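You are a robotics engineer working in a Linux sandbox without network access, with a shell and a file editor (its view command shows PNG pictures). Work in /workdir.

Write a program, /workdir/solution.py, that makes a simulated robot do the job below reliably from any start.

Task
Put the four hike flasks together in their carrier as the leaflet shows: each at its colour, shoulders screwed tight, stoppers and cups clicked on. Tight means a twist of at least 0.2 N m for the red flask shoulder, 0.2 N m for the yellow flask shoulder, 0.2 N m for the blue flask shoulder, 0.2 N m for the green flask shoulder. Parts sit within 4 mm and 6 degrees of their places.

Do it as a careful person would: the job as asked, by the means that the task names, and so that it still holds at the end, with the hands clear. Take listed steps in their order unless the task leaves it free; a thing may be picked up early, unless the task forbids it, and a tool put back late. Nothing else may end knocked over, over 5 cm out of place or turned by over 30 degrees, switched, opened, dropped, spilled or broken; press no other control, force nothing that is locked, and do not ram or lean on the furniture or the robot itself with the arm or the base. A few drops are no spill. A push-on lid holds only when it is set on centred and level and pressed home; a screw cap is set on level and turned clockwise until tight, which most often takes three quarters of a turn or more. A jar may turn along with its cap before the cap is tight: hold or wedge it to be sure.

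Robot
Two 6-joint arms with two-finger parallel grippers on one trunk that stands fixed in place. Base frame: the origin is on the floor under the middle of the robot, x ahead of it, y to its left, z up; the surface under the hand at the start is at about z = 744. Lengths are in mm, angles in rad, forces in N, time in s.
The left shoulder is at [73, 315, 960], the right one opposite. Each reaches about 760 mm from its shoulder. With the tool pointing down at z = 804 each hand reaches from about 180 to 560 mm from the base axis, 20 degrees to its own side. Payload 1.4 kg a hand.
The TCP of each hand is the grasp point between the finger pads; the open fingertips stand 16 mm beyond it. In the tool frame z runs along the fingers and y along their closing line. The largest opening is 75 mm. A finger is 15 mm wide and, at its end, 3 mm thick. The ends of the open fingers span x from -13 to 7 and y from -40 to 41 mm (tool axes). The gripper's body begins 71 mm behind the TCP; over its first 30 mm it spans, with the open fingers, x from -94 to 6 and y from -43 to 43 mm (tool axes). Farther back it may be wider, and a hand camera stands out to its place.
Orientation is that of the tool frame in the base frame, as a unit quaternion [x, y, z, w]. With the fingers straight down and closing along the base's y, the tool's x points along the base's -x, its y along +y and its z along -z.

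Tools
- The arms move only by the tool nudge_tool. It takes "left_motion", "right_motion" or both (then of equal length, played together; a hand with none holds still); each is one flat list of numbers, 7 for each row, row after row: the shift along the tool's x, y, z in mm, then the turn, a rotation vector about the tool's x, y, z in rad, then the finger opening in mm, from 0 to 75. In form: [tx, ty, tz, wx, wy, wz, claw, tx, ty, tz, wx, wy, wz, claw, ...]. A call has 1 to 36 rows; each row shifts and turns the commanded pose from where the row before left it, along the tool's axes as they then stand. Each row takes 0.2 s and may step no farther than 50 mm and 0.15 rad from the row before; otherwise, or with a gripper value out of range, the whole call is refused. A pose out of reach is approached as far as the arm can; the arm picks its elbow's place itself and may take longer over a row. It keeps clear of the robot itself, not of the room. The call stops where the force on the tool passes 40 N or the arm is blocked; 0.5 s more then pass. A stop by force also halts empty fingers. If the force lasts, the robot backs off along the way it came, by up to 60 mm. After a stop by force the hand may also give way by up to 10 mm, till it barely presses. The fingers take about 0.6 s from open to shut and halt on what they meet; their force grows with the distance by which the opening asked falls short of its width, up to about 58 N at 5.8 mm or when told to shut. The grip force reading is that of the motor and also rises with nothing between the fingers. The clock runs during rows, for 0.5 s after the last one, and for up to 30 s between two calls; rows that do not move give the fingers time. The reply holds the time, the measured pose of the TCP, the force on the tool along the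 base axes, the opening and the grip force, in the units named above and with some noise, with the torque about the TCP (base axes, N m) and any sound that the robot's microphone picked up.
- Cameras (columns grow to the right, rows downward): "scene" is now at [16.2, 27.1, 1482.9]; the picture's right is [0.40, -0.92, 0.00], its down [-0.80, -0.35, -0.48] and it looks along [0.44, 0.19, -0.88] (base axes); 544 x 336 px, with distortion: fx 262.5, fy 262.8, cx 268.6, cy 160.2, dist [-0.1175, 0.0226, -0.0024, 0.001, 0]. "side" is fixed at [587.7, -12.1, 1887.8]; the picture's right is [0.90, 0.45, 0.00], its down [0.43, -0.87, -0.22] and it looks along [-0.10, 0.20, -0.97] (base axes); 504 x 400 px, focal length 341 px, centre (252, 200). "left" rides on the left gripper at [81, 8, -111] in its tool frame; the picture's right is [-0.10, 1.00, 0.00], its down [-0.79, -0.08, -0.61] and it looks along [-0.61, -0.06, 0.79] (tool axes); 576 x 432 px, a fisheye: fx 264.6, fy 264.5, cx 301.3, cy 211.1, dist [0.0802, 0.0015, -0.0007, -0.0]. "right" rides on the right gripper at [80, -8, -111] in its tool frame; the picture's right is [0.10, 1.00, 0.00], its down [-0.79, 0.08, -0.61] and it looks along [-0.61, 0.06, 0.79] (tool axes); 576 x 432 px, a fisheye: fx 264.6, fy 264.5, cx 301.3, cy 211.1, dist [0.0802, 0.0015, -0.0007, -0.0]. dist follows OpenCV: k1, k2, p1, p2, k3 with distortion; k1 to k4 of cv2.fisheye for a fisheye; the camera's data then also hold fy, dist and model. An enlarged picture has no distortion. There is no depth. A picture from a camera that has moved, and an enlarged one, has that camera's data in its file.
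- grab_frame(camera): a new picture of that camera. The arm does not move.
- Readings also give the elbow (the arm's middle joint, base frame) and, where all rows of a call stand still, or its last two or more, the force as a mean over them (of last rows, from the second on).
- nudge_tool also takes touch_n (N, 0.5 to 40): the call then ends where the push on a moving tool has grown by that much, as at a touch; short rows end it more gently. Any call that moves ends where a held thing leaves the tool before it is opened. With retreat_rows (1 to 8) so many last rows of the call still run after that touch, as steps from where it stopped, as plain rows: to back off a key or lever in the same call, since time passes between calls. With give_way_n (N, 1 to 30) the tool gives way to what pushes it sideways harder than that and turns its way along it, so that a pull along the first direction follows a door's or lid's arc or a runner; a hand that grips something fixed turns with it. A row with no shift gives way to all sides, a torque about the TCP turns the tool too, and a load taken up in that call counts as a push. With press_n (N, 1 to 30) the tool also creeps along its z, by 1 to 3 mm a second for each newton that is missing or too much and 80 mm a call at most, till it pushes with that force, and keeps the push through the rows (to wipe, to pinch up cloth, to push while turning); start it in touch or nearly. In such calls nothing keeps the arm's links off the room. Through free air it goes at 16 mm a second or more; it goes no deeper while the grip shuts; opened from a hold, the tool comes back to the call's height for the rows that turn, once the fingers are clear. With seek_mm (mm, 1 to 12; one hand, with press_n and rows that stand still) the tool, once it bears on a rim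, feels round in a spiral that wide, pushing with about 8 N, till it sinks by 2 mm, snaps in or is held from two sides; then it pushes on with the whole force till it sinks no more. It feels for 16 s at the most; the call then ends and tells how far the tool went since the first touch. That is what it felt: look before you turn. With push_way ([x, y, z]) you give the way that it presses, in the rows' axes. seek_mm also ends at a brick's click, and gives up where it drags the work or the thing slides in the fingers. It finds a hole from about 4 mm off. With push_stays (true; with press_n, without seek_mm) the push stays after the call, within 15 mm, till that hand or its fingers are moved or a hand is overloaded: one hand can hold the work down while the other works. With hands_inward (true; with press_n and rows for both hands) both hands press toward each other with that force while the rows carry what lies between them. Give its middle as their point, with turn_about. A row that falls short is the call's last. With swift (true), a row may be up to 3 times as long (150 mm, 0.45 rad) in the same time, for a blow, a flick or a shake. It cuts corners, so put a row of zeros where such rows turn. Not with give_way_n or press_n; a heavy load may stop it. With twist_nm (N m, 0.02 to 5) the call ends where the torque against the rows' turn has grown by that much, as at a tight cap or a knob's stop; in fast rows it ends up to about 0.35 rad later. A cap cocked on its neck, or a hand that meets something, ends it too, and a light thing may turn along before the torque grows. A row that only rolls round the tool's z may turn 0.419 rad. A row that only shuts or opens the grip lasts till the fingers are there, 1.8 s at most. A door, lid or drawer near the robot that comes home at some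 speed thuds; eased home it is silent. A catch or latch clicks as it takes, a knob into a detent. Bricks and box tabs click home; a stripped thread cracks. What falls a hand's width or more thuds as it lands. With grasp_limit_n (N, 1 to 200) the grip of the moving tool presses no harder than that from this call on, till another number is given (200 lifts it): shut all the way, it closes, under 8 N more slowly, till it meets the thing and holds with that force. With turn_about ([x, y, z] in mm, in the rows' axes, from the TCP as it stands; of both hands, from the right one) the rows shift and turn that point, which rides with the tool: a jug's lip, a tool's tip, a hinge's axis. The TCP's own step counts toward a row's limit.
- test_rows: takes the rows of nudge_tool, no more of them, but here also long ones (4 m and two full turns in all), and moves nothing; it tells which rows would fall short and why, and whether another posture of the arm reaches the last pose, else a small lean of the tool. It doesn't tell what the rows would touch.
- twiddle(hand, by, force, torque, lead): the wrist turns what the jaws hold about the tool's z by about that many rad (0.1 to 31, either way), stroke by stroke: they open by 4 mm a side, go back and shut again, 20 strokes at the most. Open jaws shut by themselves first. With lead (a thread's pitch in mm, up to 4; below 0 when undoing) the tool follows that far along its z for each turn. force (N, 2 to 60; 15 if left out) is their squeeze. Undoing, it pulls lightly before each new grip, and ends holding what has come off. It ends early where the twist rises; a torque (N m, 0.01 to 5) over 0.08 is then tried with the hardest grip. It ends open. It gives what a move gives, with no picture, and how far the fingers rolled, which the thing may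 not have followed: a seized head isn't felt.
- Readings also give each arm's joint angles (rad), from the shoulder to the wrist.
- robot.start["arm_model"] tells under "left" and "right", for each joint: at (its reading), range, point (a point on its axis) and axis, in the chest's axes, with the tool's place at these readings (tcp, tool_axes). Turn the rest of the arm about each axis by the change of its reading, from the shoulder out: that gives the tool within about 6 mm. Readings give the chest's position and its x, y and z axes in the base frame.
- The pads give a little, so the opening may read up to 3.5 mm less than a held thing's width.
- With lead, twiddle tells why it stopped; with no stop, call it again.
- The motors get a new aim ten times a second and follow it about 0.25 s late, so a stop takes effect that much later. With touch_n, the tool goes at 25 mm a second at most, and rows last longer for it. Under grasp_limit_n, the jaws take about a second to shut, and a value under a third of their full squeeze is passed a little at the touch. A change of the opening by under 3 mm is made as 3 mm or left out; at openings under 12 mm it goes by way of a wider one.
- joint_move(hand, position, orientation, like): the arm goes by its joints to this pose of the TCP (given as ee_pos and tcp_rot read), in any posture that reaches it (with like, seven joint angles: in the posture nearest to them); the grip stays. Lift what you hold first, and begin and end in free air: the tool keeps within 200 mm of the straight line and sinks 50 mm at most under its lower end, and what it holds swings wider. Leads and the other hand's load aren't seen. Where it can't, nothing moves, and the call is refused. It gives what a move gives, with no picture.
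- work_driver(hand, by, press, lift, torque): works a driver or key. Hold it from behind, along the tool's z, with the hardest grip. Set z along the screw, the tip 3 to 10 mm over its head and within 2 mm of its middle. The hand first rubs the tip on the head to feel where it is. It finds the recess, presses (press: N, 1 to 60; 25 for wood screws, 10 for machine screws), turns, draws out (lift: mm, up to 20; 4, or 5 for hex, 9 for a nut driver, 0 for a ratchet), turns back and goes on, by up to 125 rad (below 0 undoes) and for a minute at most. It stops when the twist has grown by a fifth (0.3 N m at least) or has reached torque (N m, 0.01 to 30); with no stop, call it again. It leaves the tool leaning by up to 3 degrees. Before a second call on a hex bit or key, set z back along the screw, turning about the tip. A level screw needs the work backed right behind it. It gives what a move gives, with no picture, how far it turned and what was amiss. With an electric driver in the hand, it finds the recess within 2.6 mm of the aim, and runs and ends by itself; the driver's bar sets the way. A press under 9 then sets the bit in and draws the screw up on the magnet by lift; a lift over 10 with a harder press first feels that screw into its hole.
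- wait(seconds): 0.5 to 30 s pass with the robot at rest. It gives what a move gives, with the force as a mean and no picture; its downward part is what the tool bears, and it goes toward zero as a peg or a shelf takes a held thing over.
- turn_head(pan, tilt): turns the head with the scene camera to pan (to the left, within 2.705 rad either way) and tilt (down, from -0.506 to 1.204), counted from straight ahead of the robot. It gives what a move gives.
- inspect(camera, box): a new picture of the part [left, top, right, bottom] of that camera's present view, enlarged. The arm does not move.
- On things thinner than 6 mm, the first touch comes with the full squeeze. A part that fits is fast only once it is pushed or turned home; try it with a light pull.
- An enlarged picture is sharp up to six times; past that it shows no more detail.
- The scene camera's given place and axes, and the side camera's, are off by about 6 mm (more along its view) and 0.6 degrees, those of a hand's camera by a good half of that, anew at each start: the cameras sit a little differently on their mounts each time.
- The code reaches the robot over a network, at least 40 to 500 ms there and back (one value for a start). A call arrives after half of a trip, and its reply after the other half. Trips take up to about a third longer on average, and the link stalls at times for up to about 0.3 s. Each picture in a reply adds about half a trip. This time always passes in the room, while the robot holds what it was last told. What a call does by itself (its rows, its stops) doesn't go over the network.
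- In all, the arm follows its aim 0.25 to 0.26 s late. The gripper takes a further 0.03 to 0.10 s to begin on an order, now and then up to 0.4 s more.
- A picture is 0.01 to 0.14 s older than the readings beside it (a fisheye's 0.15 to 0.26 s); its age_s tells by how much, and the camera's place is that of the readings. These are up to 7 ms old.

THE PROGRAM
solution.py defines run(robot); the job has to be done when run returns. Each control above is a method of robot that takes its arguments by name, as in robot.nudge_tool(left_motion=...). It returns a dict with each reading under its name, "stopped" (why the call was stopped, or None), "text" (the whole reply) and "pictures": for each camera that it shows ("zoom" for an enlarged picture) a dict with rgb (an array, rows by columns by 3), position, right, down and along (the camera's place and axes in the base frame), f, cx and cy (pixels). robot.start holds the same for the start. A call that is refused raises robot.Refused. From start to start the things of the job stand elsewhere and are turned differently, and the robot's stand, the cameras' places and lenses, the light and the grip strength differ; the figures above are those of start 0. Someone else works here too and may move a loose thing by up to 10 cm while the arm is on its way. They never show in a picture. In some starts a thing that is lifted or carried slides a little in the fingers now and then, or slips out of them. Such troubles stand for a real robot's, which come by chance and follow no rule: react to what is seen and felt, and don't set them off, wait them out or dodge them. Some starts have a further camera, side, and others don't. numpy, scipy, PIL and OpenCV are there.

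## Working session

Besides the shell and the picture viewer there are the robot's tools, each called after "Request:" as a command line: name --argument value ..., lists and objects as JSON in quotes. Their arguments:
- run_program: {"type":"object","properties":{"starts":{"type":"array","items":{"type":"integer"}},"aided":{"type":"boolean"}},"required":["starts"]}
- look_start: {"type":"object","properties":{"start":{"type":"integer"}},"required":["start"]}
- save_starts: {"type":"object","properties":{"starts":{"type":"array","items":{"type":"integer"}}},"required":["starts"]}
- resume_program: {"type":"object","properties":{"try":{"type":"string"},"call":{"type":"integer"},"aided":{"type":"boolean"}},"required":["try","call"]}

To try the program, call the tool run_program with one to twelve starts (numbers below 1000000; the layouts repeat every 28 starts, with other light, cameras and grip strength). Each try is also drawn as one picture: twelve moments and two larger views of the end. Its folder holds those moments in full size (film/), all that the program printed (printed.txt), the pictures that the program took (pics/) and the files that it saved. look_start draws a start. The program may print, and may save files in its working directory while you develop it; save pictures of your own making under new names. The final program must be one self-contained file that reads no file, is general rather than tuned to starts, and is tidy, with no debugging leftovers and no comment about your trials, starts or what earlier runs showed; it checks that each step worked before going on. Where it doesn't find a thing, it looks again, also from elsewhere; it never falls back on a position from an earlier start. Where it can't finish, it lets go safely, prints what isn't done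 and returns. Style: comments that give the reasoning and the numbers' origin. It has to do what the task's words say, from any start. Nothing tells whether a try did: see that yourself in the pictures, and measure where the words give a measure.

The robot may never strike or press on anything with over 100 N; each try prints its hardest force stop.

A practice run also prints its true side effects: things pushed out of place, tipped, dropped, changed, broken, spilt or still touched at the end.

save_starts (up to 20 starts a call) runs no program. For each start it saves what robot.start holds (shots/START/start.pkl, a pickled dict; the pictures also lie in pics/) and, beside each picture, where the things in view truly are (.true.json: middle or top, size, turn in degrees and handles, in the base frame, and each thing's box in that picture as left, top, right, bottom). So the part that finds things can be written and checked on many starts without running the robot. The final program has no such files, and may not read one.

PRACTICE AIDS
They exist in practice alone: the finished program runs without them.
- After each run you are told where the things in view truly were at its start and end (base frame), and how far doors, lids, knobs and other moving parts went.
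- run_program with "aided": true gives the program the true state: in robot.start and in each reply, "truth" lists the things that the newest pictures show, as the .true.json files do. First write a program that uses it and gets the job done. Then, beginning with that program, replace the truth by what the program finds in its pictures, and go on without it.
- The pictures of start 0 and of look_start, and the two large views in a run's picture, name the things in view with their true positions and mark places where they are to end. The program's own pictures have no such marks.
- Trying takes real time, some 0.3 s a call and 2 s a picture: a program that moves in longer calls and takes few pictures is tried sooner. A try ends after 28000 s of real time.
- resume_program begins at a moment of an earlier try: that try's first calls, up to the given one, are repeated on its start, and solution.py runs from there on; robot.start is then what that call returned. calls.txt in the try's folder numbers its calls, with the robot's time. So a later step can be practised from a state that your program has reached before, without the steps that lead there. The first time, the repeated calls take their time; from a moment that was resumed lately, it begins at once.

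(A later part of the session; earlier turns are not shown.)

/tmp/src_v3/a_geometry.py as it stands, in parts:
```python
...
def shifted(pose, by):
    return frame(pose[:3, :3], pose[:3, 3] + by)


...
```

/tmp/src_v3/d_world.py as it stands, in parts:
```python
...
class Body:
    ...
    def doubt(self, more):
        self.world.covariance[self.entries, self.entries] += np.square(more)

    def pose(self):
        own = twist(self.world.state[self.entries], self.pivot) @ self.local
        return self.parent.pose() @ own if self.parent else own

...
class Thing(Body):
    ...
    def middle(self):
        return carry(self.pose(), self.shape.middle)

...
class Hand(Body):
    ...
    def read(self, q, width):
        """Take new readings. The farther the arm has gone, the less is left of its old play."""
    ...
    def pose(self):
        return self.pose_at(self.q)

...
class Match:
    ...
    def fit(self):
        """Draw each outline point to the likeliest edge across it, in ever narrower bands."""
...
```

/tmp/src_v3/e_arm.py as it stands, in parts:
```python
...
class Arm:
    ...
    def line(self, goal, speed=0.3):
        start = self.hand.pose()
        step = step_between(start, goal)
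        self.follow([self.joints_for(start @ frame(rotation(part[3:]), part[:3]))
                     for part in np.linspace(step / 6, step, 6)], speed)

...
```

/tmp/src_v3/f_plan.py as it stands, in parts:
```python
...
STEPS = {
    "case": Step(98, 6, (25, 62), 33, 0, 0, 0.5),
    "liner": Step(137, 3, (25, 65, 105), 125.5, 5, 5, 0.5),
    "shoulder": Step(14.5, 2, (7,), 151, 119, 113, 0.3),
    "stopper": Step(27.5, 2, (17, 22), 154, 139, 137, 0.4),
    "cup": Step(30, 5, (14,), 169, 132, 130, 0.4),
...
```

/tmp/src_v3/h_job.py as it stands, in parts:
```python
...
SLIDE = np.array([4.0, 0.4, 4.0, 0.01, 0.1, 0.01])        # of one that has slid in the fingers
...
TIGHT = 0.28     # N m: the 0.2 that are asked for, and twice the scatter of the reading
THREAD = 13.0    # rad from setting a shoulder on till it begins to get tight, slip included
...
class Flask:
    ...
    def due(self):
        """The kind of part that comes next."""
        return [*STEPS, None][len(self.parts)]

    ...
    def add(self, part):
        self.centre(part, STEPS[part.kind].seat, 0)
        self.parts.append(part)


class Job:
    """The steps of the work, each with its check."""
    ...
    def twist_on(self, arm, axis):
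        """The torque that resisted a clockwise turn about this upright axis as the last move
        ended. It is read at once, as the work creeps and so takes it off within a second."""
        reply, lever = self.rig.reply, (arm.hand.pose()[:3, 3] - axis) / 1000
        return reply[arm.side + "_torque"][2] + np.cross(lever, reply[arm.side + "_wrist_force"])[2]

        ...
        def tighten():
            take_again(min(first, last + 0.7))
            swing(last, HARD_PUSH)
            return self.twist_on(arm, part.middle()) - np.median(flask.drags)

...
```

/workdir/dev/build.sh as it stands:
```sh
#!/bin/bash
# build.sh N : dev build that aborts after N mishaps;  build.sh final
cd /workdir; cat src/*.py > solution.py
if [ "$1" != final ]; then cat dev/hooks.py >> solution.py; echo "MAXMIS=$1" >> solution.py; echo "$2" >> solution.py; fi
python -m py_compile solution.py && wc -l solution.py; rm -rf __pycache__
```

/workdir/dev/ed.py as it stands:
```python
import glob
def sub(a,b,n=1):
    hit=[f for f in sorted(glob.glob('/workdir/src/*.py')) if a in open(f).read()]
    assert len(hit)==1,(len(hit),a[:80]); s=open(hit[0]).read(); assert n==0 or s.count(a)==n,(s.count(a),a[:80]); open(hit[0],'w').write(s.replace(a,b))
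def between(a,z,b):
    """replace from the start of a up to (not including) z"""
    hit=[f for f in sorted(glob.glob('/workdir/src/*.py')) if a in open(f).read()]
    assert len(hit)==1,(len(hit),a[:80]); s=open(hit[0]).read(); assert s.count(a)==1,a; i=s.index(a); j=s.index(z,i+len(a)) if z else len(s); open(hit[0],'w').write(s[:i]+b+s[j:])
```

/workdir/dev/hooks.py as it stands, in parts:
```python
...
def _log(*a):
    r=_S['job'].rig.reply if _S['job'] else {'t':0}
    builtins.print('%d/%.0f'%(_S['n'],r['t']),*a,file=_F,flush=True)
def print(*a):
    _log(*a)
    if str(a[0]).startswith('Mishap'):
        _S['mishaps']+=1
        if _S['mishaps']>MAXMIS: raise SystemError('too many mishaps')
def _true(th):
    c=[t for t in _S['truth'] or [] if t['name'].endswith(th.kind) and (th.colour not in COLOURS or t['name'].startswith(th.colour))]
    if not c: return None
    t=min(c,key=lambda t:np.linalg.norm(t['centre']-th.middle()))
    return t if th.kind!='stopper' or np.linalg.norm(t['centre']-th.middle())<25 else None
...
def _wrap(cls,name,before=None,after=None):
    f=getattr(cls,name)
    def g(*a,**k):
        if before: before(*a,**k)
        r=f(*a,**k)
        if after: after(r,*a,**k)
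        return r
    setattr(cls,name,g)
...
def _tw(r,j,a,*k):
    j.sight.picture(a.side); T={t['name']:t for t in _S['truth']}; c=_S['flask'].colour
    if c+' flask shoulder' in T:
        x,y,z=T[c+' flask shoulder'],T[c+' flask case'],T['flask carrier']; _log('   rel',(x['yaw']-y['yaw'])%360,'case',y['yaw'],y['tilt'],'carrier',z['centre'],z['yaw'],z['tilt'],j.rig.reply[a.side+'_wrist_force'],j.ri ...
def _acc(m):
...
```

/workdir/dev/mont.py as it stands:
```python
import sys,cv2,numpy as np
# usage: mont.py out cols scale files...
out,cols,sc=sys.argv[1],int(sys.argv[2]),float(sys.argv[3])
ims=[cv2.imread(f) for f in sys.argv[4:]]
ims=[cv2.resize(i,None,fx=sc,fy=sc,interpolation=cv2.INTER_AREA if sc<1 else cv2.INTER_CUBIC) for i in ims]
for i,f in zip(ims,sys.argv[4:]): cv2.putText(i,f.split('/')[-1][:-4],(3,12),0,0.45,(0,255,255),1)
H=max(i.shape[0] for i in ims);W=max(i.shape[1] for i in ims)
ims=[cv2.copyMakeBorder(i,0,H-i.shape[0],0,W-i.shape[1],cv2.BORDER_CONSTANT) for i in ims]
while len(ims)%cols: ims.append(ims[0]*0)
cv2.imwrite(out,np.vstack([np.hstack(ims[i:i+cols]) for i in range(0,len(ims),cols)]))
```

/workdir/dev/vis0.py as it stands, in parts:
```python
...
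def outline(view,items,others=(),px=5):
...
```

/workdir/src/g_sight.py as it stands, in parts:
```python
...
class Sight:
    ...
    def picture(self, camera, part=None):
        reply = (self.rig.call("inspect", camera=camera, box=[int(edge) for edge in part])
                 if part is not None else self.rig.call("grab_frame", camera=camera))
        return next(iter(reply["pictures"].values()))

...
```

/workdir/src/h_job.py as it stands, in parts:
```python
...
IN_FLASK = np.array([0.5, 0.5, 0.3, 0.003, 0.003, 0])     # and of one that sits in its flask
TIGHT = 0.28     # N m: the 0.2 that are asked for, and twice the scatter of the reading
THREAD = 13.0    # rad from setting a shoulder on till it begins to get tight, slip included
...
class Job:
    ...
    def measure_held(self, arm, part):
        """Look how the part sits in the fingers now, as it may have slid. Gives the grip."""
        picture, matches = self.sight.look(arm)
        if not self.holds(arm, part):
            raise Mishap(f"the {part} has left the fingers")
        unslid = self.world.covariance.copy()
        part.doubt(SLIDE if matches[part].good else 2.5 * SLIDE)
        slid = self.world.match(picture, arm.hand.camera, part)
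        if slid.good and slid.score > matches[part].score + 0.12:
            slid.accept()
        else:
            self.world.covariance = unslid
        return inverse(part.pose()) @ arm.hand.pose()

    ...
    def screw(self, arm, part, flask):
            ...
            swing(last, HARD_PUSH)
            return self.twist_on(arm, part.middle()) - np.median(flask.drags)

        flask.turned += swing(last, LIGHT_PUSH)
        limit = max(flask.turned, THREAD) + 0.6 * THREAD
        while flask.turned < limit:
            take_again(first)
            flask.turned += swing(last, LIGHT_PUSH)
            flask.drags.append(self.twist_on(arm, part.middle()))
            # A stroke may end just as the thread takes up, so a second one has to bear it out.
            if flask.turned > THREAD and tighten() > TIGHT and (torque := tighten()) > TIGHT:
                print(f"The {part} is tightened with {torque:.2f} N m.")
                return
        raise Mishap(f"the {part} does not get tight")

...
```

Request:
run_program --starts '[24,25,26,27]'

```text
start 24: the program ran to its end; ended at 2731 s after 1054 calls; force stops 0; side effects: none; picture: runs/058_start24/film.png
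truly, at the start (base frame, mm): flask carrier middle [501.0, 29.0, 759.0], turned -94.0 degrees; red flask case middle [611.0, 545.0, 802.0], turned -100.0 degrees; flask liner middle [547.0, -309.0, 812.0], turned -155.0 degrees; yellow flask case middle [603.0, 440.0, 802.0], turned 117.0 degrees; flask liner middle [496.0, -190.0, 812.0], turned 163.0 degrees; blue flask case middle [551.0, 298.0, 802.0], turned 159.0 degrees; flask liner middle [443.0, -395.0, 812.0], turned 128.0 degrees; green flask case middle [620.0, 27.0, 802.0], turned 174.0 degrees; flask liner middle [643.0, -263.0, 812.0], turned 114.0 degrees; red flask shoulder middle [443.0, 341.0, 759.0], turned -55.0 degrees; flask stopper middle [442.0, 244.0, 754.0], turned -84.0 degrees; red flask cup middle [318.0, -377.0, 763.0], turned -23.0 degrees; yellow flask shoulder middle [349.0, 152.0, 759.0], turned -95.0 degrees; flask stopper middle [409.0, 26.0, 754.0], turned -81.0 degrees; yellow flask cup middle [384.0, -189.0, 763.0], turned -106.0 degrees; blue flask shoulder middle [327.0, 425.0, 759.0], turned 18.0 degrees
truly, at the end (base frame, mm): flask carrier middle [500.0, 29.0, 759.0], turned -94.0 degrees; red flask case middle [519.0, 149.0, 809.0], turned -24.0 degrees; flask liner middle [507.0, -11.0, 824.0], turned 143.0 degrees; yellow flask case middle [512.0, 69.0, 809.0], turned -159.0 degrees; flask liner middle [518.0, 149.0, 824.0], turned -40.0 degrees; blue flask case middle [507.0, -11.0, 809.0], turned 16.0 degrees; flask liner middle [501.0, -91.0, 824.0], turned 80.0 degrees; green flask case middle [501.0, -91.0, 809.0], turned 90.0 degrees; flask liner middle [513.0, 69.0, 824.0], turned -54.0 degrees; red flask shoulder middle [519.0, 149.0, 880.0], turned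 84.0 degrees; flask stopper middle [507.0, -11.0, 899.0], turned -86.0 degrees; red flask cup middle [519.0, 149.0, 900.0], turned 60.0 degrees; yellow flask shoulder middle [512.0, 69.0, 880.0], turned 89.0 degrees; flask stopper middle [518.0, 149.0, 899.0], turned -105.0 degrees; yellow flask cup middle [512.0, 69.0, 900.0], turned -97.0 degrees; blue flask shoulder middle [507.0, -11.0, 880.0], turned 174.0 degrees
The red shoulder is tightened with 0.52 N m.
The yellow shoulder is tightened with 0.42 N m.
The blue shoulder is tightened with 0.50 N m.
The green shoulder is tightened with 0.50 N m.
Mishap: the stopper did not click.
Mishap: the stopper did not click.
The red flask is done.
The yellow flask is done.
The blue flask is done.
The green flask is done.

start 25: the program ran to its end; ended at 3002 s after 1199 calls; force stops 0; side effects: none; picture: runs/058_start25/film.png
truly, at the start (base frame, mm): flask carrier middle [619.0, 191.0, 754.0], turned -96.0 degrees; red flask case middle [532.0, 685.0, 796.0], turned 68.0 degrees; flask liner middle [504.0, -24.0, 807.0], turned 61.0 degrees; yellow flask case middle [614.0, 477.0, 796.0], turned -48.0 degrees; flask liner middle [597.0, -47.0, 807.0], turned -166.0 degrees; blue flask case middle [687.0, 586.0, 796.0], turned -167.0 degrees; flask liner middle [471.0, -161.0, 807.0], turned 104.0 degrees; green flask case middle [720.0, 479.0, 796.0], turned -104.0 degrees; flask liner middle [308.0, 71.0, 807.0], turned 47.0 degrees; red flask shoulder middle [508.0, 505.0, 754.0], turned 53.0 degrees; flask stopper middle [519.0, 364.0, 749.0], turned 34.0 degrees; red flask cup middle [363.0, -178.0, 757.0], turned -123.0 degrees; yellow flask shoulder middle [356.0, 303.0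, 754.0], turned 50.0 degrees; flask stopper middle [465.0, 278.0, 749.0], turned -87.0 degrees; yellow flask cup middle [350.0, -30.0, 757.0], turned -81.0 degrees; blue flask shoulder middle [417.0, 632.0, 754.0], turned -91.0 degrees
truly, at the end (base frame, mm): flask carrier middle [619.0, 189.0, 754.0], turned -96.0 degrees; red flask case middle [640.0, 308.0, 803.0], turned -115.0 degrees; flask liner middle [616.0, 69.0, 819.0], turned -20.0 degrees; yellow flask case middle [633.0, 228.0, 803.0], turned 143.0 degrees; flask liner middle [634.0, 228.0, 819.0], turned 68.0 degrees; blue flask case middle [624.0, 149.0, 803.0], turned 45.0 degrees; flask liner middle [640.0, 308.0, 819.0], turned 45.0 degrees; green flask case middle [616.0, 70.0, 803.0], turned 119.0 degrees; flask liner middle [624.0, 149.0, 819.0], turned -28.0 degrees; red flask shoulder middle [640.0, 308.0, 874.0], turned -75.0 degrees; flask stopper middle [624.0, 149.0, 893.0], turned 33.0 degrees; red flask cup middle [640.0, 308.0, 895.0], turned -91.0 degrees; yellow flask shoulder middle [633.0, 228.0, 874.0], turned -67.0 degrees; flask stopper middle [616.0, 70.0, 893.0], turned -102.0 degrees; yellow flask cup middle [633.0, 228.0, 895.0], turned -52.0 degrees; blue flask shoulder middle [624.0, 149.0, 874.0], turned 96.0 degrees
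The red shoulder is tightened with 0.41 N m.
The blue shoulder is tightened with 0.51 N m.
The yellow shoulder is tightened with 0.50 N m.
The green shoulder is tightened with 0.56 N m.
Mishap: the stopper is no longer where it was.
Mishap: the stopper did not click.
The red flask is done.
The yellow flask is done.
The blue flask is done.
The green flask is done.

start 26: the program ran to its end; ended at 2865 s after 1203 calls; force stops 0; side effects: none; picture: runs/058_start26/film.png
truly, at the start (base frame, mm): flask carrier middle [621.0, 172.0, 757.0], turned -105.0 degrees; red flask case middle [614.0, 413.0, 799.0], turned 103.0 degrees; flask liner middle [480.0, -94.0, 810.0], turned 6.0 degrees; yellow flask case middle [718.0, 475.0, 799.0], turned 109.0 degrees; flask liner middle [595.0, -227.0, 810.0], turned -30.0 degrees; blue flask case middle [548.0, 626.0, 799.0], turned -170.0 degrees; flask liner middle [559.0, -86.0, 810.0], turned 93.0 degrees; green flask case middle [520.0, 442.0, 799.0], turned 17.0 degrees; flask liner middle [507.0, -287.0, 810.0], turned 11.0 degrees; red flask shoulder middle [370.0, 438.0, 757.0], turned -86.0 degrees; flask stopper middle [496.0, 301.0, 752.0], turned -87.0 degrees; red flask cup middle [401.0, -280.0, 760.0], turned 125.0 degrees; yellow flask shoulder middle [368.0, 220.0, 757.0], turned 140.0 degrees; flask stopper middle [489.0, 206.0, 752.0], turned 32.0 degrees; yellow flask cup middle [349.0, -137.0, 760.0], turned 25.0 degrees; blue flask shoulder middle [409.0, 571.0, 757.0], turned 127.0 degrees
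truly, at the end (base frame, mm): flask carrier middle [619.0, 172.0, 757.0], turned -105.0 degrees; red flask case middle [660.0, 285.0, 806.0], turned -16.0 degrees; flask liner middle [661.0, 286.0, 822.0], turned -62.0 degrees; yellow flask case middle [638.0, 208.0, 806.0], turned -34.0 degrees; flask liner middle [638.0, 208.0, 822.0], turned -77.0 degrees; blue flask case middle [617.0, 131.0, 806.0], turned -165.0 degrees; flask liner middle [595.0, 54.0, 822.0], turned -46.0 degrees; green flask case middle [596.0, 54.0, 806.0], turned -176.0 degrees; flask liner middle [617.0, 130.0, 822.0], turned 150.0 degrees; red flask shoulder middle [660.0, 285.0, 877.0], turned 140.0 degrees; flask stopper middle [661.0, 286.0, 896.0], turned -85.0 degrees; red flask cup middle [660.0, 285.0, 898.0], turned 166.0 degrees; yellow flask shoulder middle [638.0, 208.0, 877.0], turned 43.0 degrees; flask stopper middle [595.0, 54.0, 896.0], turned 11.0 degrees; yellow flask cup middle [638.0, 208.0, 898.0], turned 74.0 degrees; blue flask shoulder middle [617.0, 131.0, 877.0], turned 153.0 degrees
The blue shoulder is tightened with 0.56 N m.
The red shoulder is tightened with 0.32 N m.
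The green shoulder is tightened with 0.52 N m.
The yellow shoulder is tightened with 0.29 N m.
Mishap: the stopper did not click.
The red flask is done.
The yellow flask is done.
The blue flask is done.
The green flask is done.

start 27: the program ran to its end; ended at 2544 s after 1021 calls; force stops 0; side effects: none; picture: runs/058_start27/film.png
truly, at the start (base frame, mm): flask carrier middle [564.0, 313.0, 752.0], turned -80.0 degrees; red flask case middle [448.0, 548.0, 794.0], turned 96.0 degrees; flask liner middle [661.0, -175.0, 805.0], turned -10.0 degrees; yellow flask case middle [581.0, 701.0, 794.0], turned -139.0 degrees; flask liner middle [646.0, -17.0, 805.0], turned -77.0 degrees; blue flask case middle [462.0, 739.0, 794.0], turned -82.0 degrees; flask liner middle [691.0, 68.0, 805.0], turned 15.0 degrees; green flask case middle [572.0, 587.0, 794.0], turned 78.0 degrees; flask liner middle [528.0, 82.0, 805.0], turned 178.0 degrees; red flask shoulder middle [361.0, 604.0, 752.0], turned -96.0 degrees; flask stopper middle [453.0, 406.0, 747.0], turned -93.0 degrees; red flask cup middle [460.0, -254.0, 755.0], turned -141.0 degrees; yellow flask shoulder middle [378.0, 450.0, 752.0], turned -2.0 degrees; flask stopper middle [422.0, 349.0, 747.0], turned -84.0 degrees; yellow flask cup middle [465.0, -42.0, 755.0], turned 52.0 degrees; blue flask shoulder middle [365.0, 751.0, 752.0], turned -129.0 degrees
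truly, at the end (base frame, mm): flask carrier middle [563.0, 312.0, 752.0], turned -80.0 degrees; red flask case middle [553.0, 433.0, 801.0], turned -101.0 degrees; flask liner middle [566.0, 354.0, 817.0], turned -143.0 degrees; yellow flask case middle [566.0, 354.0, 801.0], turned 0.0 degrees; flask liner middle [580.0, 275.0, 817.0], turned 158.0 degrees; blue flask case middle [580.0, 275.0, 801.0], turned 64.0 degrees; flask liner middle [553.0, 433.0, 817.0], turned -121.0 degrees; green flask case middle [593.0, 196.0, 801.0], turned -80.0 degrees; flask liner middle [592.0, 196.0, 817.0], turned 75.0 degrees; red flask shoulder middle [553.0, 433.0, 872.0], turned 65.0 degrees; flask stopper middle [553.0, 433.0, 891.0], turned -92.0 degrees; red flask cup middle [553.0, 433.0, 892.0], turned -120.0 degrees; yellow flask shoulder middle [566.0, 354.0, 872.0], turned 146.0 degrees; flask stopper middle [566.0, 354.0, 891.0], turned -110.0 degrees; yellow flask cup middle [566.0, 354.0, 892.0], turned 70.0 degrees; blue flask shoulder middle [580.0, 275.0, 872.0], turned 48.0 degrees
The red shoulder is tightened with 0.57 N m.
The yellow shoulder is tightened with 0.49 N m.
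The green shoulder is tightened with 0.45 N m.
The blue shoulder is tightened with 0.62 N m.
Mishap: the stopper did not click.
The red flask is done.
The yellow flask is done.
The blue flask is done.
The green flask is done.
```

```bash
cd /workdir; python - <<'E'
s=open('dev/hooks.py').read()
s=s.replace("_log('   rel',(x['yaw']-y['yaw'])%360,","_log('   rel',(x['yaw']-y['yaw'])%360,'T %.2f'%r,")
open('dev/hooks.py','w').write(s)
E
dev/build.sh 6 "only('red','yellow'); neighbours(); upto('stopper'); _wrap(Job,'twist_on',after=_tw); MAXREAL=5000"
```

```text
2247 solution.py
```

Request:
run_program --starts '[26,24]' --aided true

```text
start 26: the program ran to its end; ended at 1727 s after 791 calls; force stops 0; side effects: none; picture: runs/059_start26/film.png
truly, at the start (base frame, mm): flask carrier middle [621.0, 172.0, 757.0], turned -105.0 degrees; red flask case middle [614.0, 413.0, 799.0], turned 103.0 degrees; flask liner middle [480.0, -94.0, 810.0], turned 6.0 degrees; yellow flask case middle [718.0, 475.0, 799.0], turned 109.0 degrees; flask liner middle [595.0, -227.0, 810.0], turned -30.0 degrees; blue flask case middle [548.0, 626.0, 799.0], turned -170.0 degrees; flask liner middle [559.0, -86.0, 810.0], turned 93.0 degrees; green flask case middle [520.0, 442.0, 799.0], turned 17.0 degrees; flask liner middle [507.0, -287.0, 810.0], turned 11.0 degrees; red flask shoulder middle [370.0, 438.0, 757.0], turned -86.0 degrees; flask stopper middle [496.0, 301.0, 752.0], turned -87.0 degrees; red flask cup middle [401.0, -280.0, 760.0], turned 125.0 degrees; yellow flask shoulder middle [368.0, 220.0, 757.0], turned 140.0 degrees; flask stopper middle [489.0, 206.0, 752.0], turned 32.0 degrees; yellow flask cup middle [349.0,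 -137.0, 760.0], turned 25.0 degrees; blue flask shoulder middle [409.0, 571.0, 757.0], turned 127.0 degrees
truly, at the end (base frame, mm): flask carrier middle [621.0, 172.0, 757.0], turned -105.0 degrees; red flask case middle [662.0, 285.0, 806.0], turned 142.0 degrees; flask liner middle [662.0, 285.0, 822.0], turned 95.0 degrees; yellow flask case middle [641.0, 207.0, 806.0], turned -21.0 degrees; flask liner middle [595.0, -227.0, 810.0], turned -30.0 degrees; blue flask case middle [548.0, 626.0, 799.0], turned -170.0 degrees; flask liner middle [640.0, 207.0, 822.0], turned 27.0 degrees; green flask case middle [520.0, 442.0, 799.0], turned 17.0 degrees; flask liner middle [507.0, -287.0, 810.0], turned 11.0 degrees; red flask shoulder middle [662.0, 285.0, 877.0], turned -66.0 degrees; flask stopper middle [641.0, 207.0, 896.0], turned -106.0 degrees; red flask cup middle [401.0, -280.0, 760.0], turned 125.0 degrees; yellow flask shoulder middle [641.0, 207.0, 877.0], turned 44.0 degrees; flask stopper middle [662.0, 285.0, 896.0], turned 42.0 degrees; yellow flask cup middle [349.0, -137.0, 760.0], turned 25.0 degrees; blue flask shoulder middle [409.0, 571.0, 757.0], turned 127.0 degrees
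enough
[4, 4] mishaps 2 real 1568 cpu 80 MB 364 1 1 2

start 24: the program ran to its end; ended at 1180 s after 479 calls; force stops 0; side effects: none; picture: runs/059_start24/film.png
truly, at the start (base frame, mm): flask carrier middle [501.0, 29.0, 759.0], turned -94.0 degrees; red flask case middle [611.0, 545.0, 802.0], turned -100.0 degrees; flask liner middle [547.0, -309.0, 812.0], turned -155.0 degrees; yellow flask case middle [603.0, 440.0, 802.0], turned 117.0 degrees; flask liner middle [496.0, -190.0, 812.0], turned 163.0 degrees; blue flask case middle [551.0, 298.0, 802.0], turned 159.0 degrees; flask liner middle [443.0, -395.0, 812.0], turned 128.0 degrees; green flask case middle [620.0, 27.0, 802.0], turned 174.0 degrees; flask liner middle [643.0, -263.0, 812.0], turned 114.0 degrees; red flask shoulder middle [443.0, 341.0, 759.0], turned -55.0 degrees; flask stopper middle [442.0, 244.0, 754.0], turned -84.0 degrees; red flask cup middle [318.0, -377.0, 763.0], turned -23.0 degrees; yellow flask shoulder middle [349.0, 152.0, 759.0], turned -95.0 degrees; flask stopper middle [409.0, 26.0, 754.0], turned -81.0 degrees; yellow flask cup middle [384.0, -189.0, 763.0], turned -106.0 degrees; blue flask shoulder middle [327.0, 425.0, 759.0], turned 18.0 degrees
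truly, at the end (base frame, mm): flask carrier middle [501.0, 29.0, 759.0], turned -94.0 degrees; red flask case middle [519.0, 149.0, 809.0], turned -10.0 degrees; flask liner middle [547.0, -309.0, 812.0], turned -155.0 degrees; yellow flask case middle [513.0, 69.0, 809.0], turned -127.0 degrees; flask liner middle [519.0, 149.0, 824.0], turned -36.0 degrees; blue flask case middle [551.0, 298.0, 802.0], turned 159.0 degrees; flask liner middle [513.0, 70.0, 824.0], turned -12.0 degrees; green flask case middle [620.0, 27.0, 802.0], turned 174.0 degrees; flask liner middle [643.0, -263.0, 812.0], turned 114.0 degrees; red flask shoulder middle [519.0, 149.0, 880.0], turned 94.0 degrees; flask stopper middle [519.0, 149.0, 899.0], turned -74.0 degrees; red flask cup middle [318.0, -377.0, 763.0], turned -23.0 degrees; yellow flask shoulder middle [513.0, 69.0, 880.0], turned 95.0 degrees; flask stopper middle [409.0, 26.0, 754.0], turned -81.0 degrees; yellow flask cup middle [384.0, -189.0, 763.0], turned -106.0 degrees; blue flask shoulder middle [327.0, 425.0, 759.0], turned 18.0 degrees
enough
[4, 4] mishaps 1 real 1097 cpu 68 MB 359 1 1 2
```

```bash
cd /workdir; for s in 26 24; do grep -E "MOVE.*(should|stopp)|Mishap|TEXT|tight|push [123]|inserted.* 13[789]" runs/059_start$s/log.txt | cut -c1-110;  grep -E " rel [0-9]|HARD|tight" runs/059_start$s/log.txt | awk '/HARD/{printf "H"} / rel /{printf "%s/%s/%s ",$3,$7,$5} /tight/{print ""}'; done
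```

```text
92/192 Mishap: the left arm does not reach [728. 469. 860.].
233/521 MOVE red shoulder -> red left tilt 0.7 cost 8.3 real 505
523/1156 Mishap: the red shoulder does not get tight.
538/1171 MOVE red shoulder -> red left tilt 0.7 cost 9.4 real 1087
577/1251 The red shoulder is tightened with 0.41 N m.
581/1258 MOVE yellow shoulder -> yellow left tilt 0.6 cost 9.3 real 1157
627/1367   TRUE MOVE (12, 'yellow flask shoulder') [639.0, 205.0, 882.0] -> [642.0, 208.0, 882.0] 0
710/1538 The yellow shoulder is tightened with 0.44 N m.
714/1544 MOVE stopper -> red left tilt 0.7 cost 3.0 real 1397
756/1646   inserted [ 5.9 -1.2] TRUE rel well [ -1.    0.  138.9] tilt 1
757/1649   TEXT nudge_tool ['heard: snap']
757/1649   push 12 [ 7.9 -6.4] TRUE rel well [ -2.    0.  136.9] tilt 1
761/1654 MOVE stopper -> yellow left tilt 0.6 cost 2.6 real 1507
785/1714   inserted [4.5 0.2] TRUE rel well [ -2.    0.  138.9] tilt 0
786/1718   push 12 [ 5.6 -4.1] TRUE rel well [ -1.    0.  137.9] tilt 0
787/1722   TEXT nudge_tool ['heard: snap']
787/1722   push 19 [ 6.2 -7.2] TRUE rel well [ -1.    0.  136.9] tilt 0
40.0/87.0/0.18 323.0/85.0/0.24 245.0/84.0/0.16 167.0/82.0/0.13 89.0/81.0/0.18 12.0/79.0/0.16 293.0/78.0/0.13 216.0/76.0/0.15 168.0/45.0/0.24 H152.0/23.0/0.42 153.0/-56.0/0.28 H152.0/-93.0/0.55 H152.0/-131.0/0.45 152.0/150.0/0.30 H152.0/113.0/0.45 152.0/34.0/0.29 H152.0/-2.0/0.63 H152.0/-40.0/0.44 152.0/-119.0/0.32 H152.0/-156.0/0.56 H152.0/166.0/0.42 153.0/87.0/0.30 H152.0/50.0/0.44 152.0/-29.0/0.35 H152.0/-66.0/0.50 
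152.0/-143.0/0.34 H152.0/180.0/0.65 H152.0/142.0/0.65 
310.0/84.0/0.20 233.0/82.0/0.19 157.0/79.0/0.20 78.0/78.0/0.18 0.0/77.0/0.17 283.0/75.0/0.17 204.0/73.0/0.16 127.0/71.0/0.15 80.0/40.0/0.36 H65.0/18.0/0.62 H65.0/-20.0/0.62 
100/241 Mishap: the left arm does not get to [513. 152. 894.].
222/538 MOVE red shoulder -> red left tilt 0.3 cost 4.2 real 490
319/787 The red shoulder is tightened with 0.54 N m.
323/793 MOVE yellow shoulder -> yellow left tilt 0.4 cost 6.1 real 745
424/1050 The yellow shoulder is tightened with 0.54 N m.
428/1057 MOVE stopper -> yellow left tilt 0.5 cost 1.3 real 988
448/1109   TEXT nudge_tool ['heard: snap']
448/1109   push 12 [ 3.  -3.7] 
452/1114 MOVE stopper -> red left tilt 0.4 cost 1.4 real 1040
473/1166   inserted [3.2 0.6] TRUE rel well [ -2.    0.  138.9] tilt 1
474/1170   push 12 [ 3.2 -2.1] TRUE rel well [ -1.    0.  137.9] tilt 2
475/1174   TEXT nudge_tool ['heard: snap']
475/1174   push 19 [ 5. -4.] TRUE rel well [ -1.    0.  137.9] tilt 1
265.0/-168.0/0.11 136.0/-169.0/0.14 7.0/-170.0/0.13 239.0/-172.0/0.09 120.0/178.0/0.28 117.0/52.0/0.30 H103.0/29.0/0.68 H103.0/-9.0/0.68 
33.0/64.0/0.10 265.0/62.0/0.16 137.0/61.0/0.17 9.0/59.0/0.14 243.0/56.0/0.24 236.0/-66.0/0.30 H221.0/-89.0/0.62 H222.0/-127.0/0.70 
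```

View /workdir/runs/058_start26/film.png

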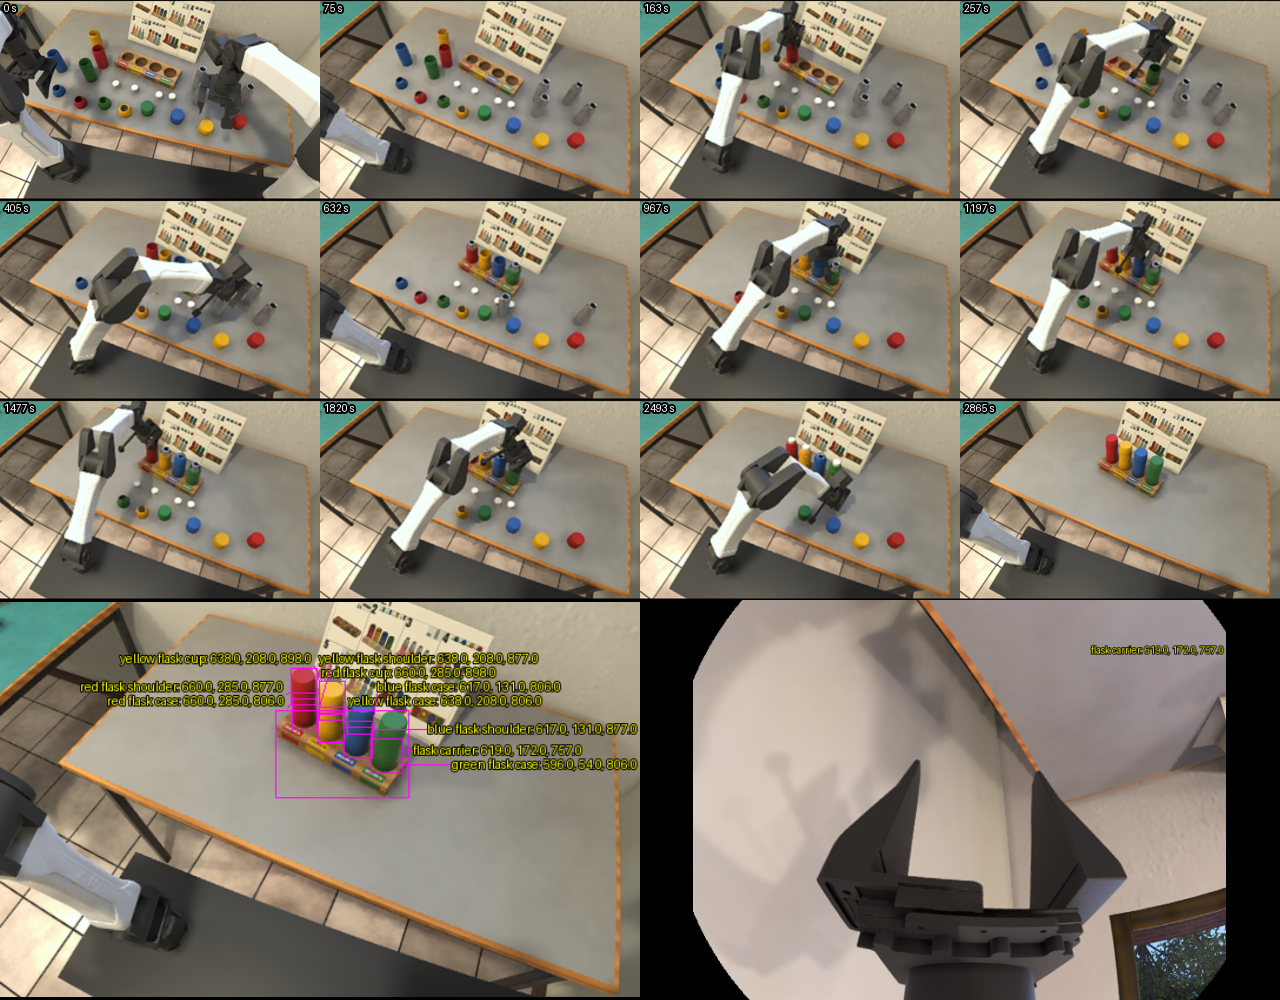

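```bash
cd /workdir; python - <<'E'
exec(open('dev/ed.py').read())
sub("""            flask.drags.append(self.twist_on(arm, part.middle()))
            # A stroke may end just as the thread takes up, so a second one has to bear it out.
            if flask.turned > THREAD and tighten() > TIGHT and (torque := tighten()) > TIGHT:
""","""            if flask.turned < THREAD:
                flask.drags.append(self.twist_on(arm, part.middle()))
            # A stroke may end just as the thread takes up, so a second one has to bear it out.
            elif tighten() > TIGHT and (torque := tighten()) > TIGHT:
""")
sub("TIGHT = 0.28     # N m: the 0.2 that are asked for, and twice the scatter of the reading","TIGHT = 0.25     # N m: the 0.2 that are asked for, plus the scatter of the reading")
E
awk -F/ '$1>=76 && $1<=101' runs/059_start24/log.txt | cut -c1-150
python - <<'E'
import re
for s in(24,25,26,27):
    L=[l.split() for l in open('/workdir/runs/058_start%d/calls.txt'%s) if l[0].isdigit()]
    print(s,[(l[0],l[1]) for l in L if l[3]=='turn_head'])
E
```

```text
78/176   look 1/1 red case est[611. 545. 803.] err[-0.2  0.2  0.8] tilt 0.0/0
80/184   settle x2 [0.1 0.1 1.7] [ 1.  5. -7. -0.  1. -0.]
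82/190   settle x1 [ 0.7  0.7 -0.6] [ 0.  1. -2. -0. -0. -1.]
83/190   look 1/1 red case est[612. 543. 803.] err[ 1.4 -1.7  0.8] tilt 0.0/0
84/194   settle x1 [-0.2  0.5 -0.1] [-1. -1.  0. -2. -2.  0.]
85/195   closed 59.0 pad in part [ 0.   0.  97.9] red case est[612. 544. 803.] err[ 1.3 -2.3  0.8] tilt 0.1/0
89/206   look 14/14 red case:0.51 red case est[512. 152. 873.] err[ 0.2 -2.9 29.3] tilt 3.2/2
90/206   look 14/14 red case:0.52 red case est[512. 152. 873.] err[ 0.2 -2.6 29.3] tilt 3.5/2
100/241 Mishap: the left arm does not get to [513. 152. 894.].
24 [('5', '15.5'), ('751', '1985.8'), ('843', '2211.5'), ('1045', '2728.3')]
25 [('5', '14.2'), ('933', '2375.6'), ('1004', '2543.0'), ('1190', '2999.5')]
26 [('5', '13.1'), ('979', '2354.7'), ('1194', '2864.2')]
27 [('5', '14.5'), ('786', '2012.7'), ('1012', '2542.7')]
```

```bash
cd /workdir; awk -F/ '$1>=100 && $1<=170' runs/059_start24/log.txt | cut -c1-150 | grep -v settle; python dev/mont.py /tmp/m.png 2 1 runs/059_start24/v0083.jpg runs/059_start24/v0089.jpg $(ls runs/059_start24/v010*.jpg | head -2)
```

```text
100/241 Mishap: the left arm does not get to [513. 152. 894.].
103/249   look 4/5 red case:0.31 red case est[450. 435. 834.] err[16.5  4.5 27.4] tilt 1.1/15
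103/249   SLID red case [-15.8  -5.1 -26.4] [-4.3 14.  -0.2] 0.91
107/260   look 4/4 red case:0.91 red case est[453. 441. 812.] err[ 0.4 -0.8  0.2] tilt 0.3/0
109/264   look 4/4 red case:0.91 red case est[455. 441. 813.] err[ 0.  -0.1  1.1] tilt 0.1/0
109/264   lined case TRUE rel well [-64.3 293.    3.4] tilt 0
114/274   look 4/4 red case est[461. 441. 803.] err[ 0.9 -0.8  0.7] tilt 0.0/0
128/287   look 22/22 red case est[460. 440. 803.] err[-0.5 -2.1  0.8] tilt 0.0/0
128/287 MOVE red case -> red left tilt 0.5 cost 1.0 real 248
131/298   look 7/7 red case est[460. 439. 803.] err[ 0.2 -2.7  0.8] tilt 0.0/0
136/312   look 6/6 red case est[460. 440. 803.] err[ 0.1 -2.5  0.7] tilt 0.0/0
137/314   closed 59.4 pad in part [-0.5 -0.1 97.3] red case est[460. 440. 803.] err[ 0.1 -2.4  0.7] tilt 0.1/0
141/323   look 14/14 red case:0.88 red case est[512. 150. 876.] err[-0.5 -2.4 -0.7] tilt 0.5/1
142/323   look 14/14 red case:0.86 red case est[512. 150. 876.] err[-0.7 -2.2 -0.7] tilt 0.4/1
146/334   look 13/13 red case:0.85 red case est[515. 148. 848.] err[-2.  -2.  -0.6] tilt 0.4/0
148/338   look 12/12 red case:0.85 red case est[515. 146. 852.] err[-1.4 -2.6 -0.9] tilt 0.1/0
148/338   lined case TRUE rel well [-3.3  1.  44.4] tilt 0
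151/353   push 4 [ 1.8 -0.7] TRUE rel well [-2.3  1.   0.4] tilt 1
151/353   inserted [ 1.8 -0.7] TRUE rel well [-2.3  1.   0.4] tilt 1
155/359   look 15/16 red case est[516. 147. 809.] err[-2.5 -1.9 -0. ] tilt 0.0/0
155/359 DONE red case TRUE rel well [0.  0.  0.4] tilt 0
155/359 MOVE liner -> yellow right tilt 0.8 cost 3.1 real 314
161/376   look 4/5 liner est[ 439. -396.  811.] err[-4.1 -0.9 -0.6] tilt 0.0/0
165/386   look 4/5 liner est[ 440. -396.  811.] err[-3.1 -1.  -0.5] tilt 0.0/0
166/388   closed 31.2 pad in part [ -0.4   0.1 138.1] liner est[ 441. -394.  811.] err[-2.4 -0.3 -1.5] tilt 0.5/1
170/398   look 8/8 liner:0.80 liner est[507.  59. 973.] err[-1.6 -1.6 -2.3] tilt 2.7/2
```

View /tmp/m.png

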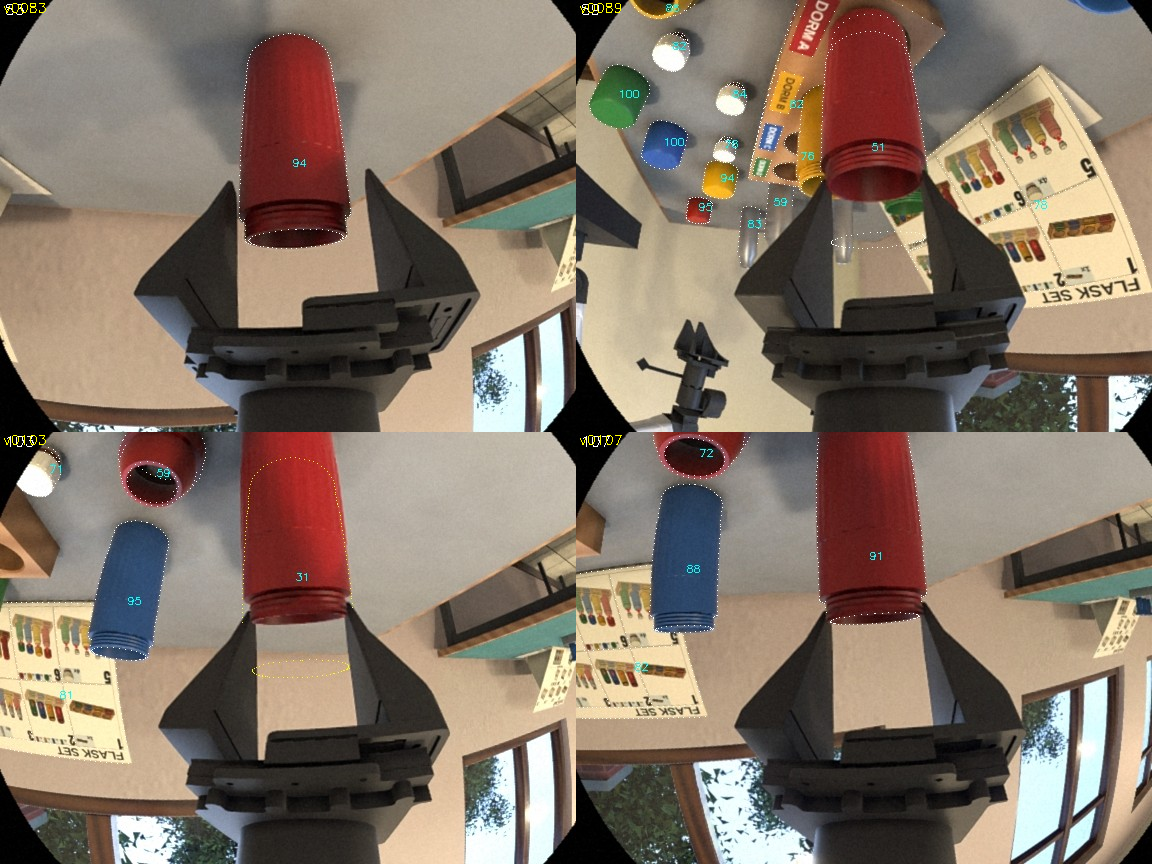

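```bash
cd /workdir; python - <<'E'
exec(open('dev/ed.py').read())
sub("""        part.doubt(SLIDE if matches[part].good else 2.5 * SLIDE)
""","""        # However far a part slides along its axis, its sides still match: half of its outline.
        part.doubt(SLIDE if matches[part].score > 0.65 else 2.5 * SLIDE)
""")
E
cat >> dev/hooks.py <<'E'
def prefilled(n):
    "dev only: the first n kinds are in the flasks already"
    def a(r,s,pic):
        j=_S['job']; w=j.world
        if w.carrier.parent and not j.flasks[0].parts:
            for k in list(STEPS)[:n]:
                for f in j.flasks: f.add(next(p for p in w.parts if p.kind==k and not p.parent and p.colour in(f.colour,'grey')))
    _wrap(Sight,'search_landmarks',after=a); fit=Job.fit_one
    Job.fit_one=lambda j,k,e:fit(j,k,e) if any(f.due()==k for f in j.flasks) else None
    def up(j,e):
        for arm in j.rig.arms:
            if arm.hand.pose()[2,3]<1000 and arm.hand.pose()[0,3]>400 and abs(arm.hand.pose()[1,3])<500: arm.line(shifted(arm.hand.pose(),(-50,0,70)))
    _wrap(Job,'survey',before=up)
E
python - <<'E'
for s,a,b in((24,620,845),(25,800,1005),(26,880,980),(27,700,790)):
    L=[l.split() for l in open('/workdir/runs/058_start%d/calls.txt'%s) if l[0].isdigit()]
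    print(s,''.join((' %s:J'%l[0] if l[3]=='joint_move' else l[3][0]) for l in L if a<=int(l[0])<=b))
E
```

```text
24 nnn 623:Jnggnnngngngnnnnnn 641:Jngnnnnnn 650:Jngnnnnn 658:Jngnnnnn 666:Jngnnnnn 674:Jngnnnnn 682:Jngnnnnn 690:Jngnnnnn 698:Jngnnnnn 706:Jngnnnnnng 716:Jngnnngnn 725:Jnggnnnngngnnnnnnnnnnnnn 749:Jntiiiiiiiii 761:Jngnnngnnnnnnnng 777:Jn 779:Jngnnngnn 788:Jnggnnngngngnnnnnnng 808:Jngnnnngnn 818:Jnggnngngnnnnnnnnnnnnn 840:Jnntii
25 gnnnnnnnnnnnn 813:Jngnnnnnn 822:Jngnnnnnnn 832:Jngnnnnn 840:Jngnnnnnnn 850:Jngnnnnnnnnnn 863:Jngnnnnnnn 873:Jngnnnnnnnn 884:Jngnnnnnnng 895:Jngnnngnn 904:Jnggnnngnnnnnnnng 921:Jngnnnngnn 931:Jntiiiiiiiii 943:Jngnnngnn 952:Jnggnnngnnnnnnnng 969:Jngnnngnn 978:Jnggnnngngnnnnnnnnnnnnn 1001:Jnnti
26 nn 882:Jngnnnnn 890:Jngnnnnnn 899:Jngnnnnnng 909:Jngnnnngnnn 920:Jnggnnngnnnnnnnnng 938:Jngnnnngnnn 949:Jnggnngngnngnnnnnnnnnnnnnnn 976:Jnnti
27 n 701:Jngnnnnnnn 711:Jngnnnnnnnn 722:Jngnnnnnn 731:Jngnnnnnn 740:Jngnnnnnnnng 752:Jngnnnngnn 762:Jnggnnngnnnnnnnnnnnnn 783:Jnntiiii
```

```bash
cd /workdir; cat >> dev/hooks.py <<'E'
def watch_clicks():
    def a(r,arm,f,*k,**kk):
        if k or kk: return
        j=_S['job']; rep=arm.rig.reply; fl=_S['flask']; T=[_true(p) for p in fl.parts]
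        _log('   F',rep[arm.side+'_wrist_force'],rep[arm.side+'_torque'],'w',rep[arm.side+'_width'],[(t['centre'],t['tilt']) for t in T if t])
        if f in(12,34): cv2.imwrite('c%04d.jpg'%_S['n'],j.sight.picture(arm.side,[200,60,400,240])['rgb'][...,::-1])
    _wrap(Arm,'push',after=a)
E
dev/build.sh 6 "prefilled(3); watch_clicks(); upto('stopper'); MAXREAL=9000"
```

```text
2269 solution.py
```

Request:
resume_program --try "058_start24" --call 715 --aided true

```text
start 24: the program ran to its end; ended at 2359 s after 207 calls; force stops 0; side effects: none; picture: runs/060_start24/film.png
truly, at the start (base frame, mm): flask carrier middle [501.0, 29.0, 759.0], turned -94.0 degrees; red flask case middle [611.0, 545.0, 802.0], turned -100.0 degrees; flask liner middle [547.0, -309.0, 812.0], turned -155.0 degrees; yellow flask case middle [603.0, 440.0, 802.0], turned 117.0 degrees; flask liner middle [496.0, -190.0, 812.0], turned 163.0 degrees; blue flask case middle [551.0, 298.0, 802.0], turned 159.0 degrees; flask liner middle [443.0, -395.0, 812.0], turned 128.0 degrees; green flask case middle [620.0, 27.0, 802.0], turned 174.0 degrees; flask liner middle [643.0, -263.0, 812.0], turned 114.0 degrees; red flask shoulder middle [443.0, 341.0, 759.0], turned -55.0 degrees; flask stopper middle [442.0, 244.0, 754.0], turned -84.0 degrees; red flask cup middle [318.0, -377.0, 763.0], turned -23.0 degrees; yellow flask shoulder middle [349.0, 152.0, 759.0], turned -95.0 degrees; flask stopper middle [409.0, 26.0, 754.0], turned -81.0 degrees; yellow flask cup middle [384.0, -189.0, 763.0], turned -106.0 degrees; blue flask shoulder middle [327.0, 425.0, 759.0], turned 18.0 degrees
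truly, at the end (base frame, mm): flask carrier middle [500.0, 29.0, 759.0], turned -94.0 degrees; red flask case middle [519.0, 149.0, 809.0], turned -25.0 degrees; flask liner middle [508.0, -11.0, 824.0], turned 144.0 degrees; yellow flask case middle [513.0, 69.0, 809.0], turned -158.0 degrees; flask liner middle [518.0, 149.0, 824.0], turned -39.0 degrees; blue flask case middle [508.0, -11.0, 809.0], turned 16.0 degrees; flask liner middle [501.0, -91.0, 824.0], turned 80.0 degrees; green flask case middle [501.0, -91.0, 809.0], turned 89.0 degrees; flask liner middle [512.0, 69.0, 824.0], turned -53.0 degrees; red flask shoulder middle [519.0, 149.0, 880.0], turned 83.0 degrees; flask stopper middle [508.0, -11.0, 899.0], turned -88.0 degrees; red flask cup middle [318.0, -377.0, 763.0], turned -23.0 degrees; yellow flask shoulder middle [513.0, 69.0, 880.0], turned 90.0 degrees; flask stopper middle [518.0, 149.0, 899.0], turned -114.0 degrees; yellow flask cup middle [384.0, -189.0, 763.0], turned -106.0 degrees; blue flask shoulder middle [508.0, -11.0, 880.0], turned 174.0 degrees
enough
[4, 4, 4, 4] mishaps 1 real 2334 cpu 46 MB 347 1 1 2
```

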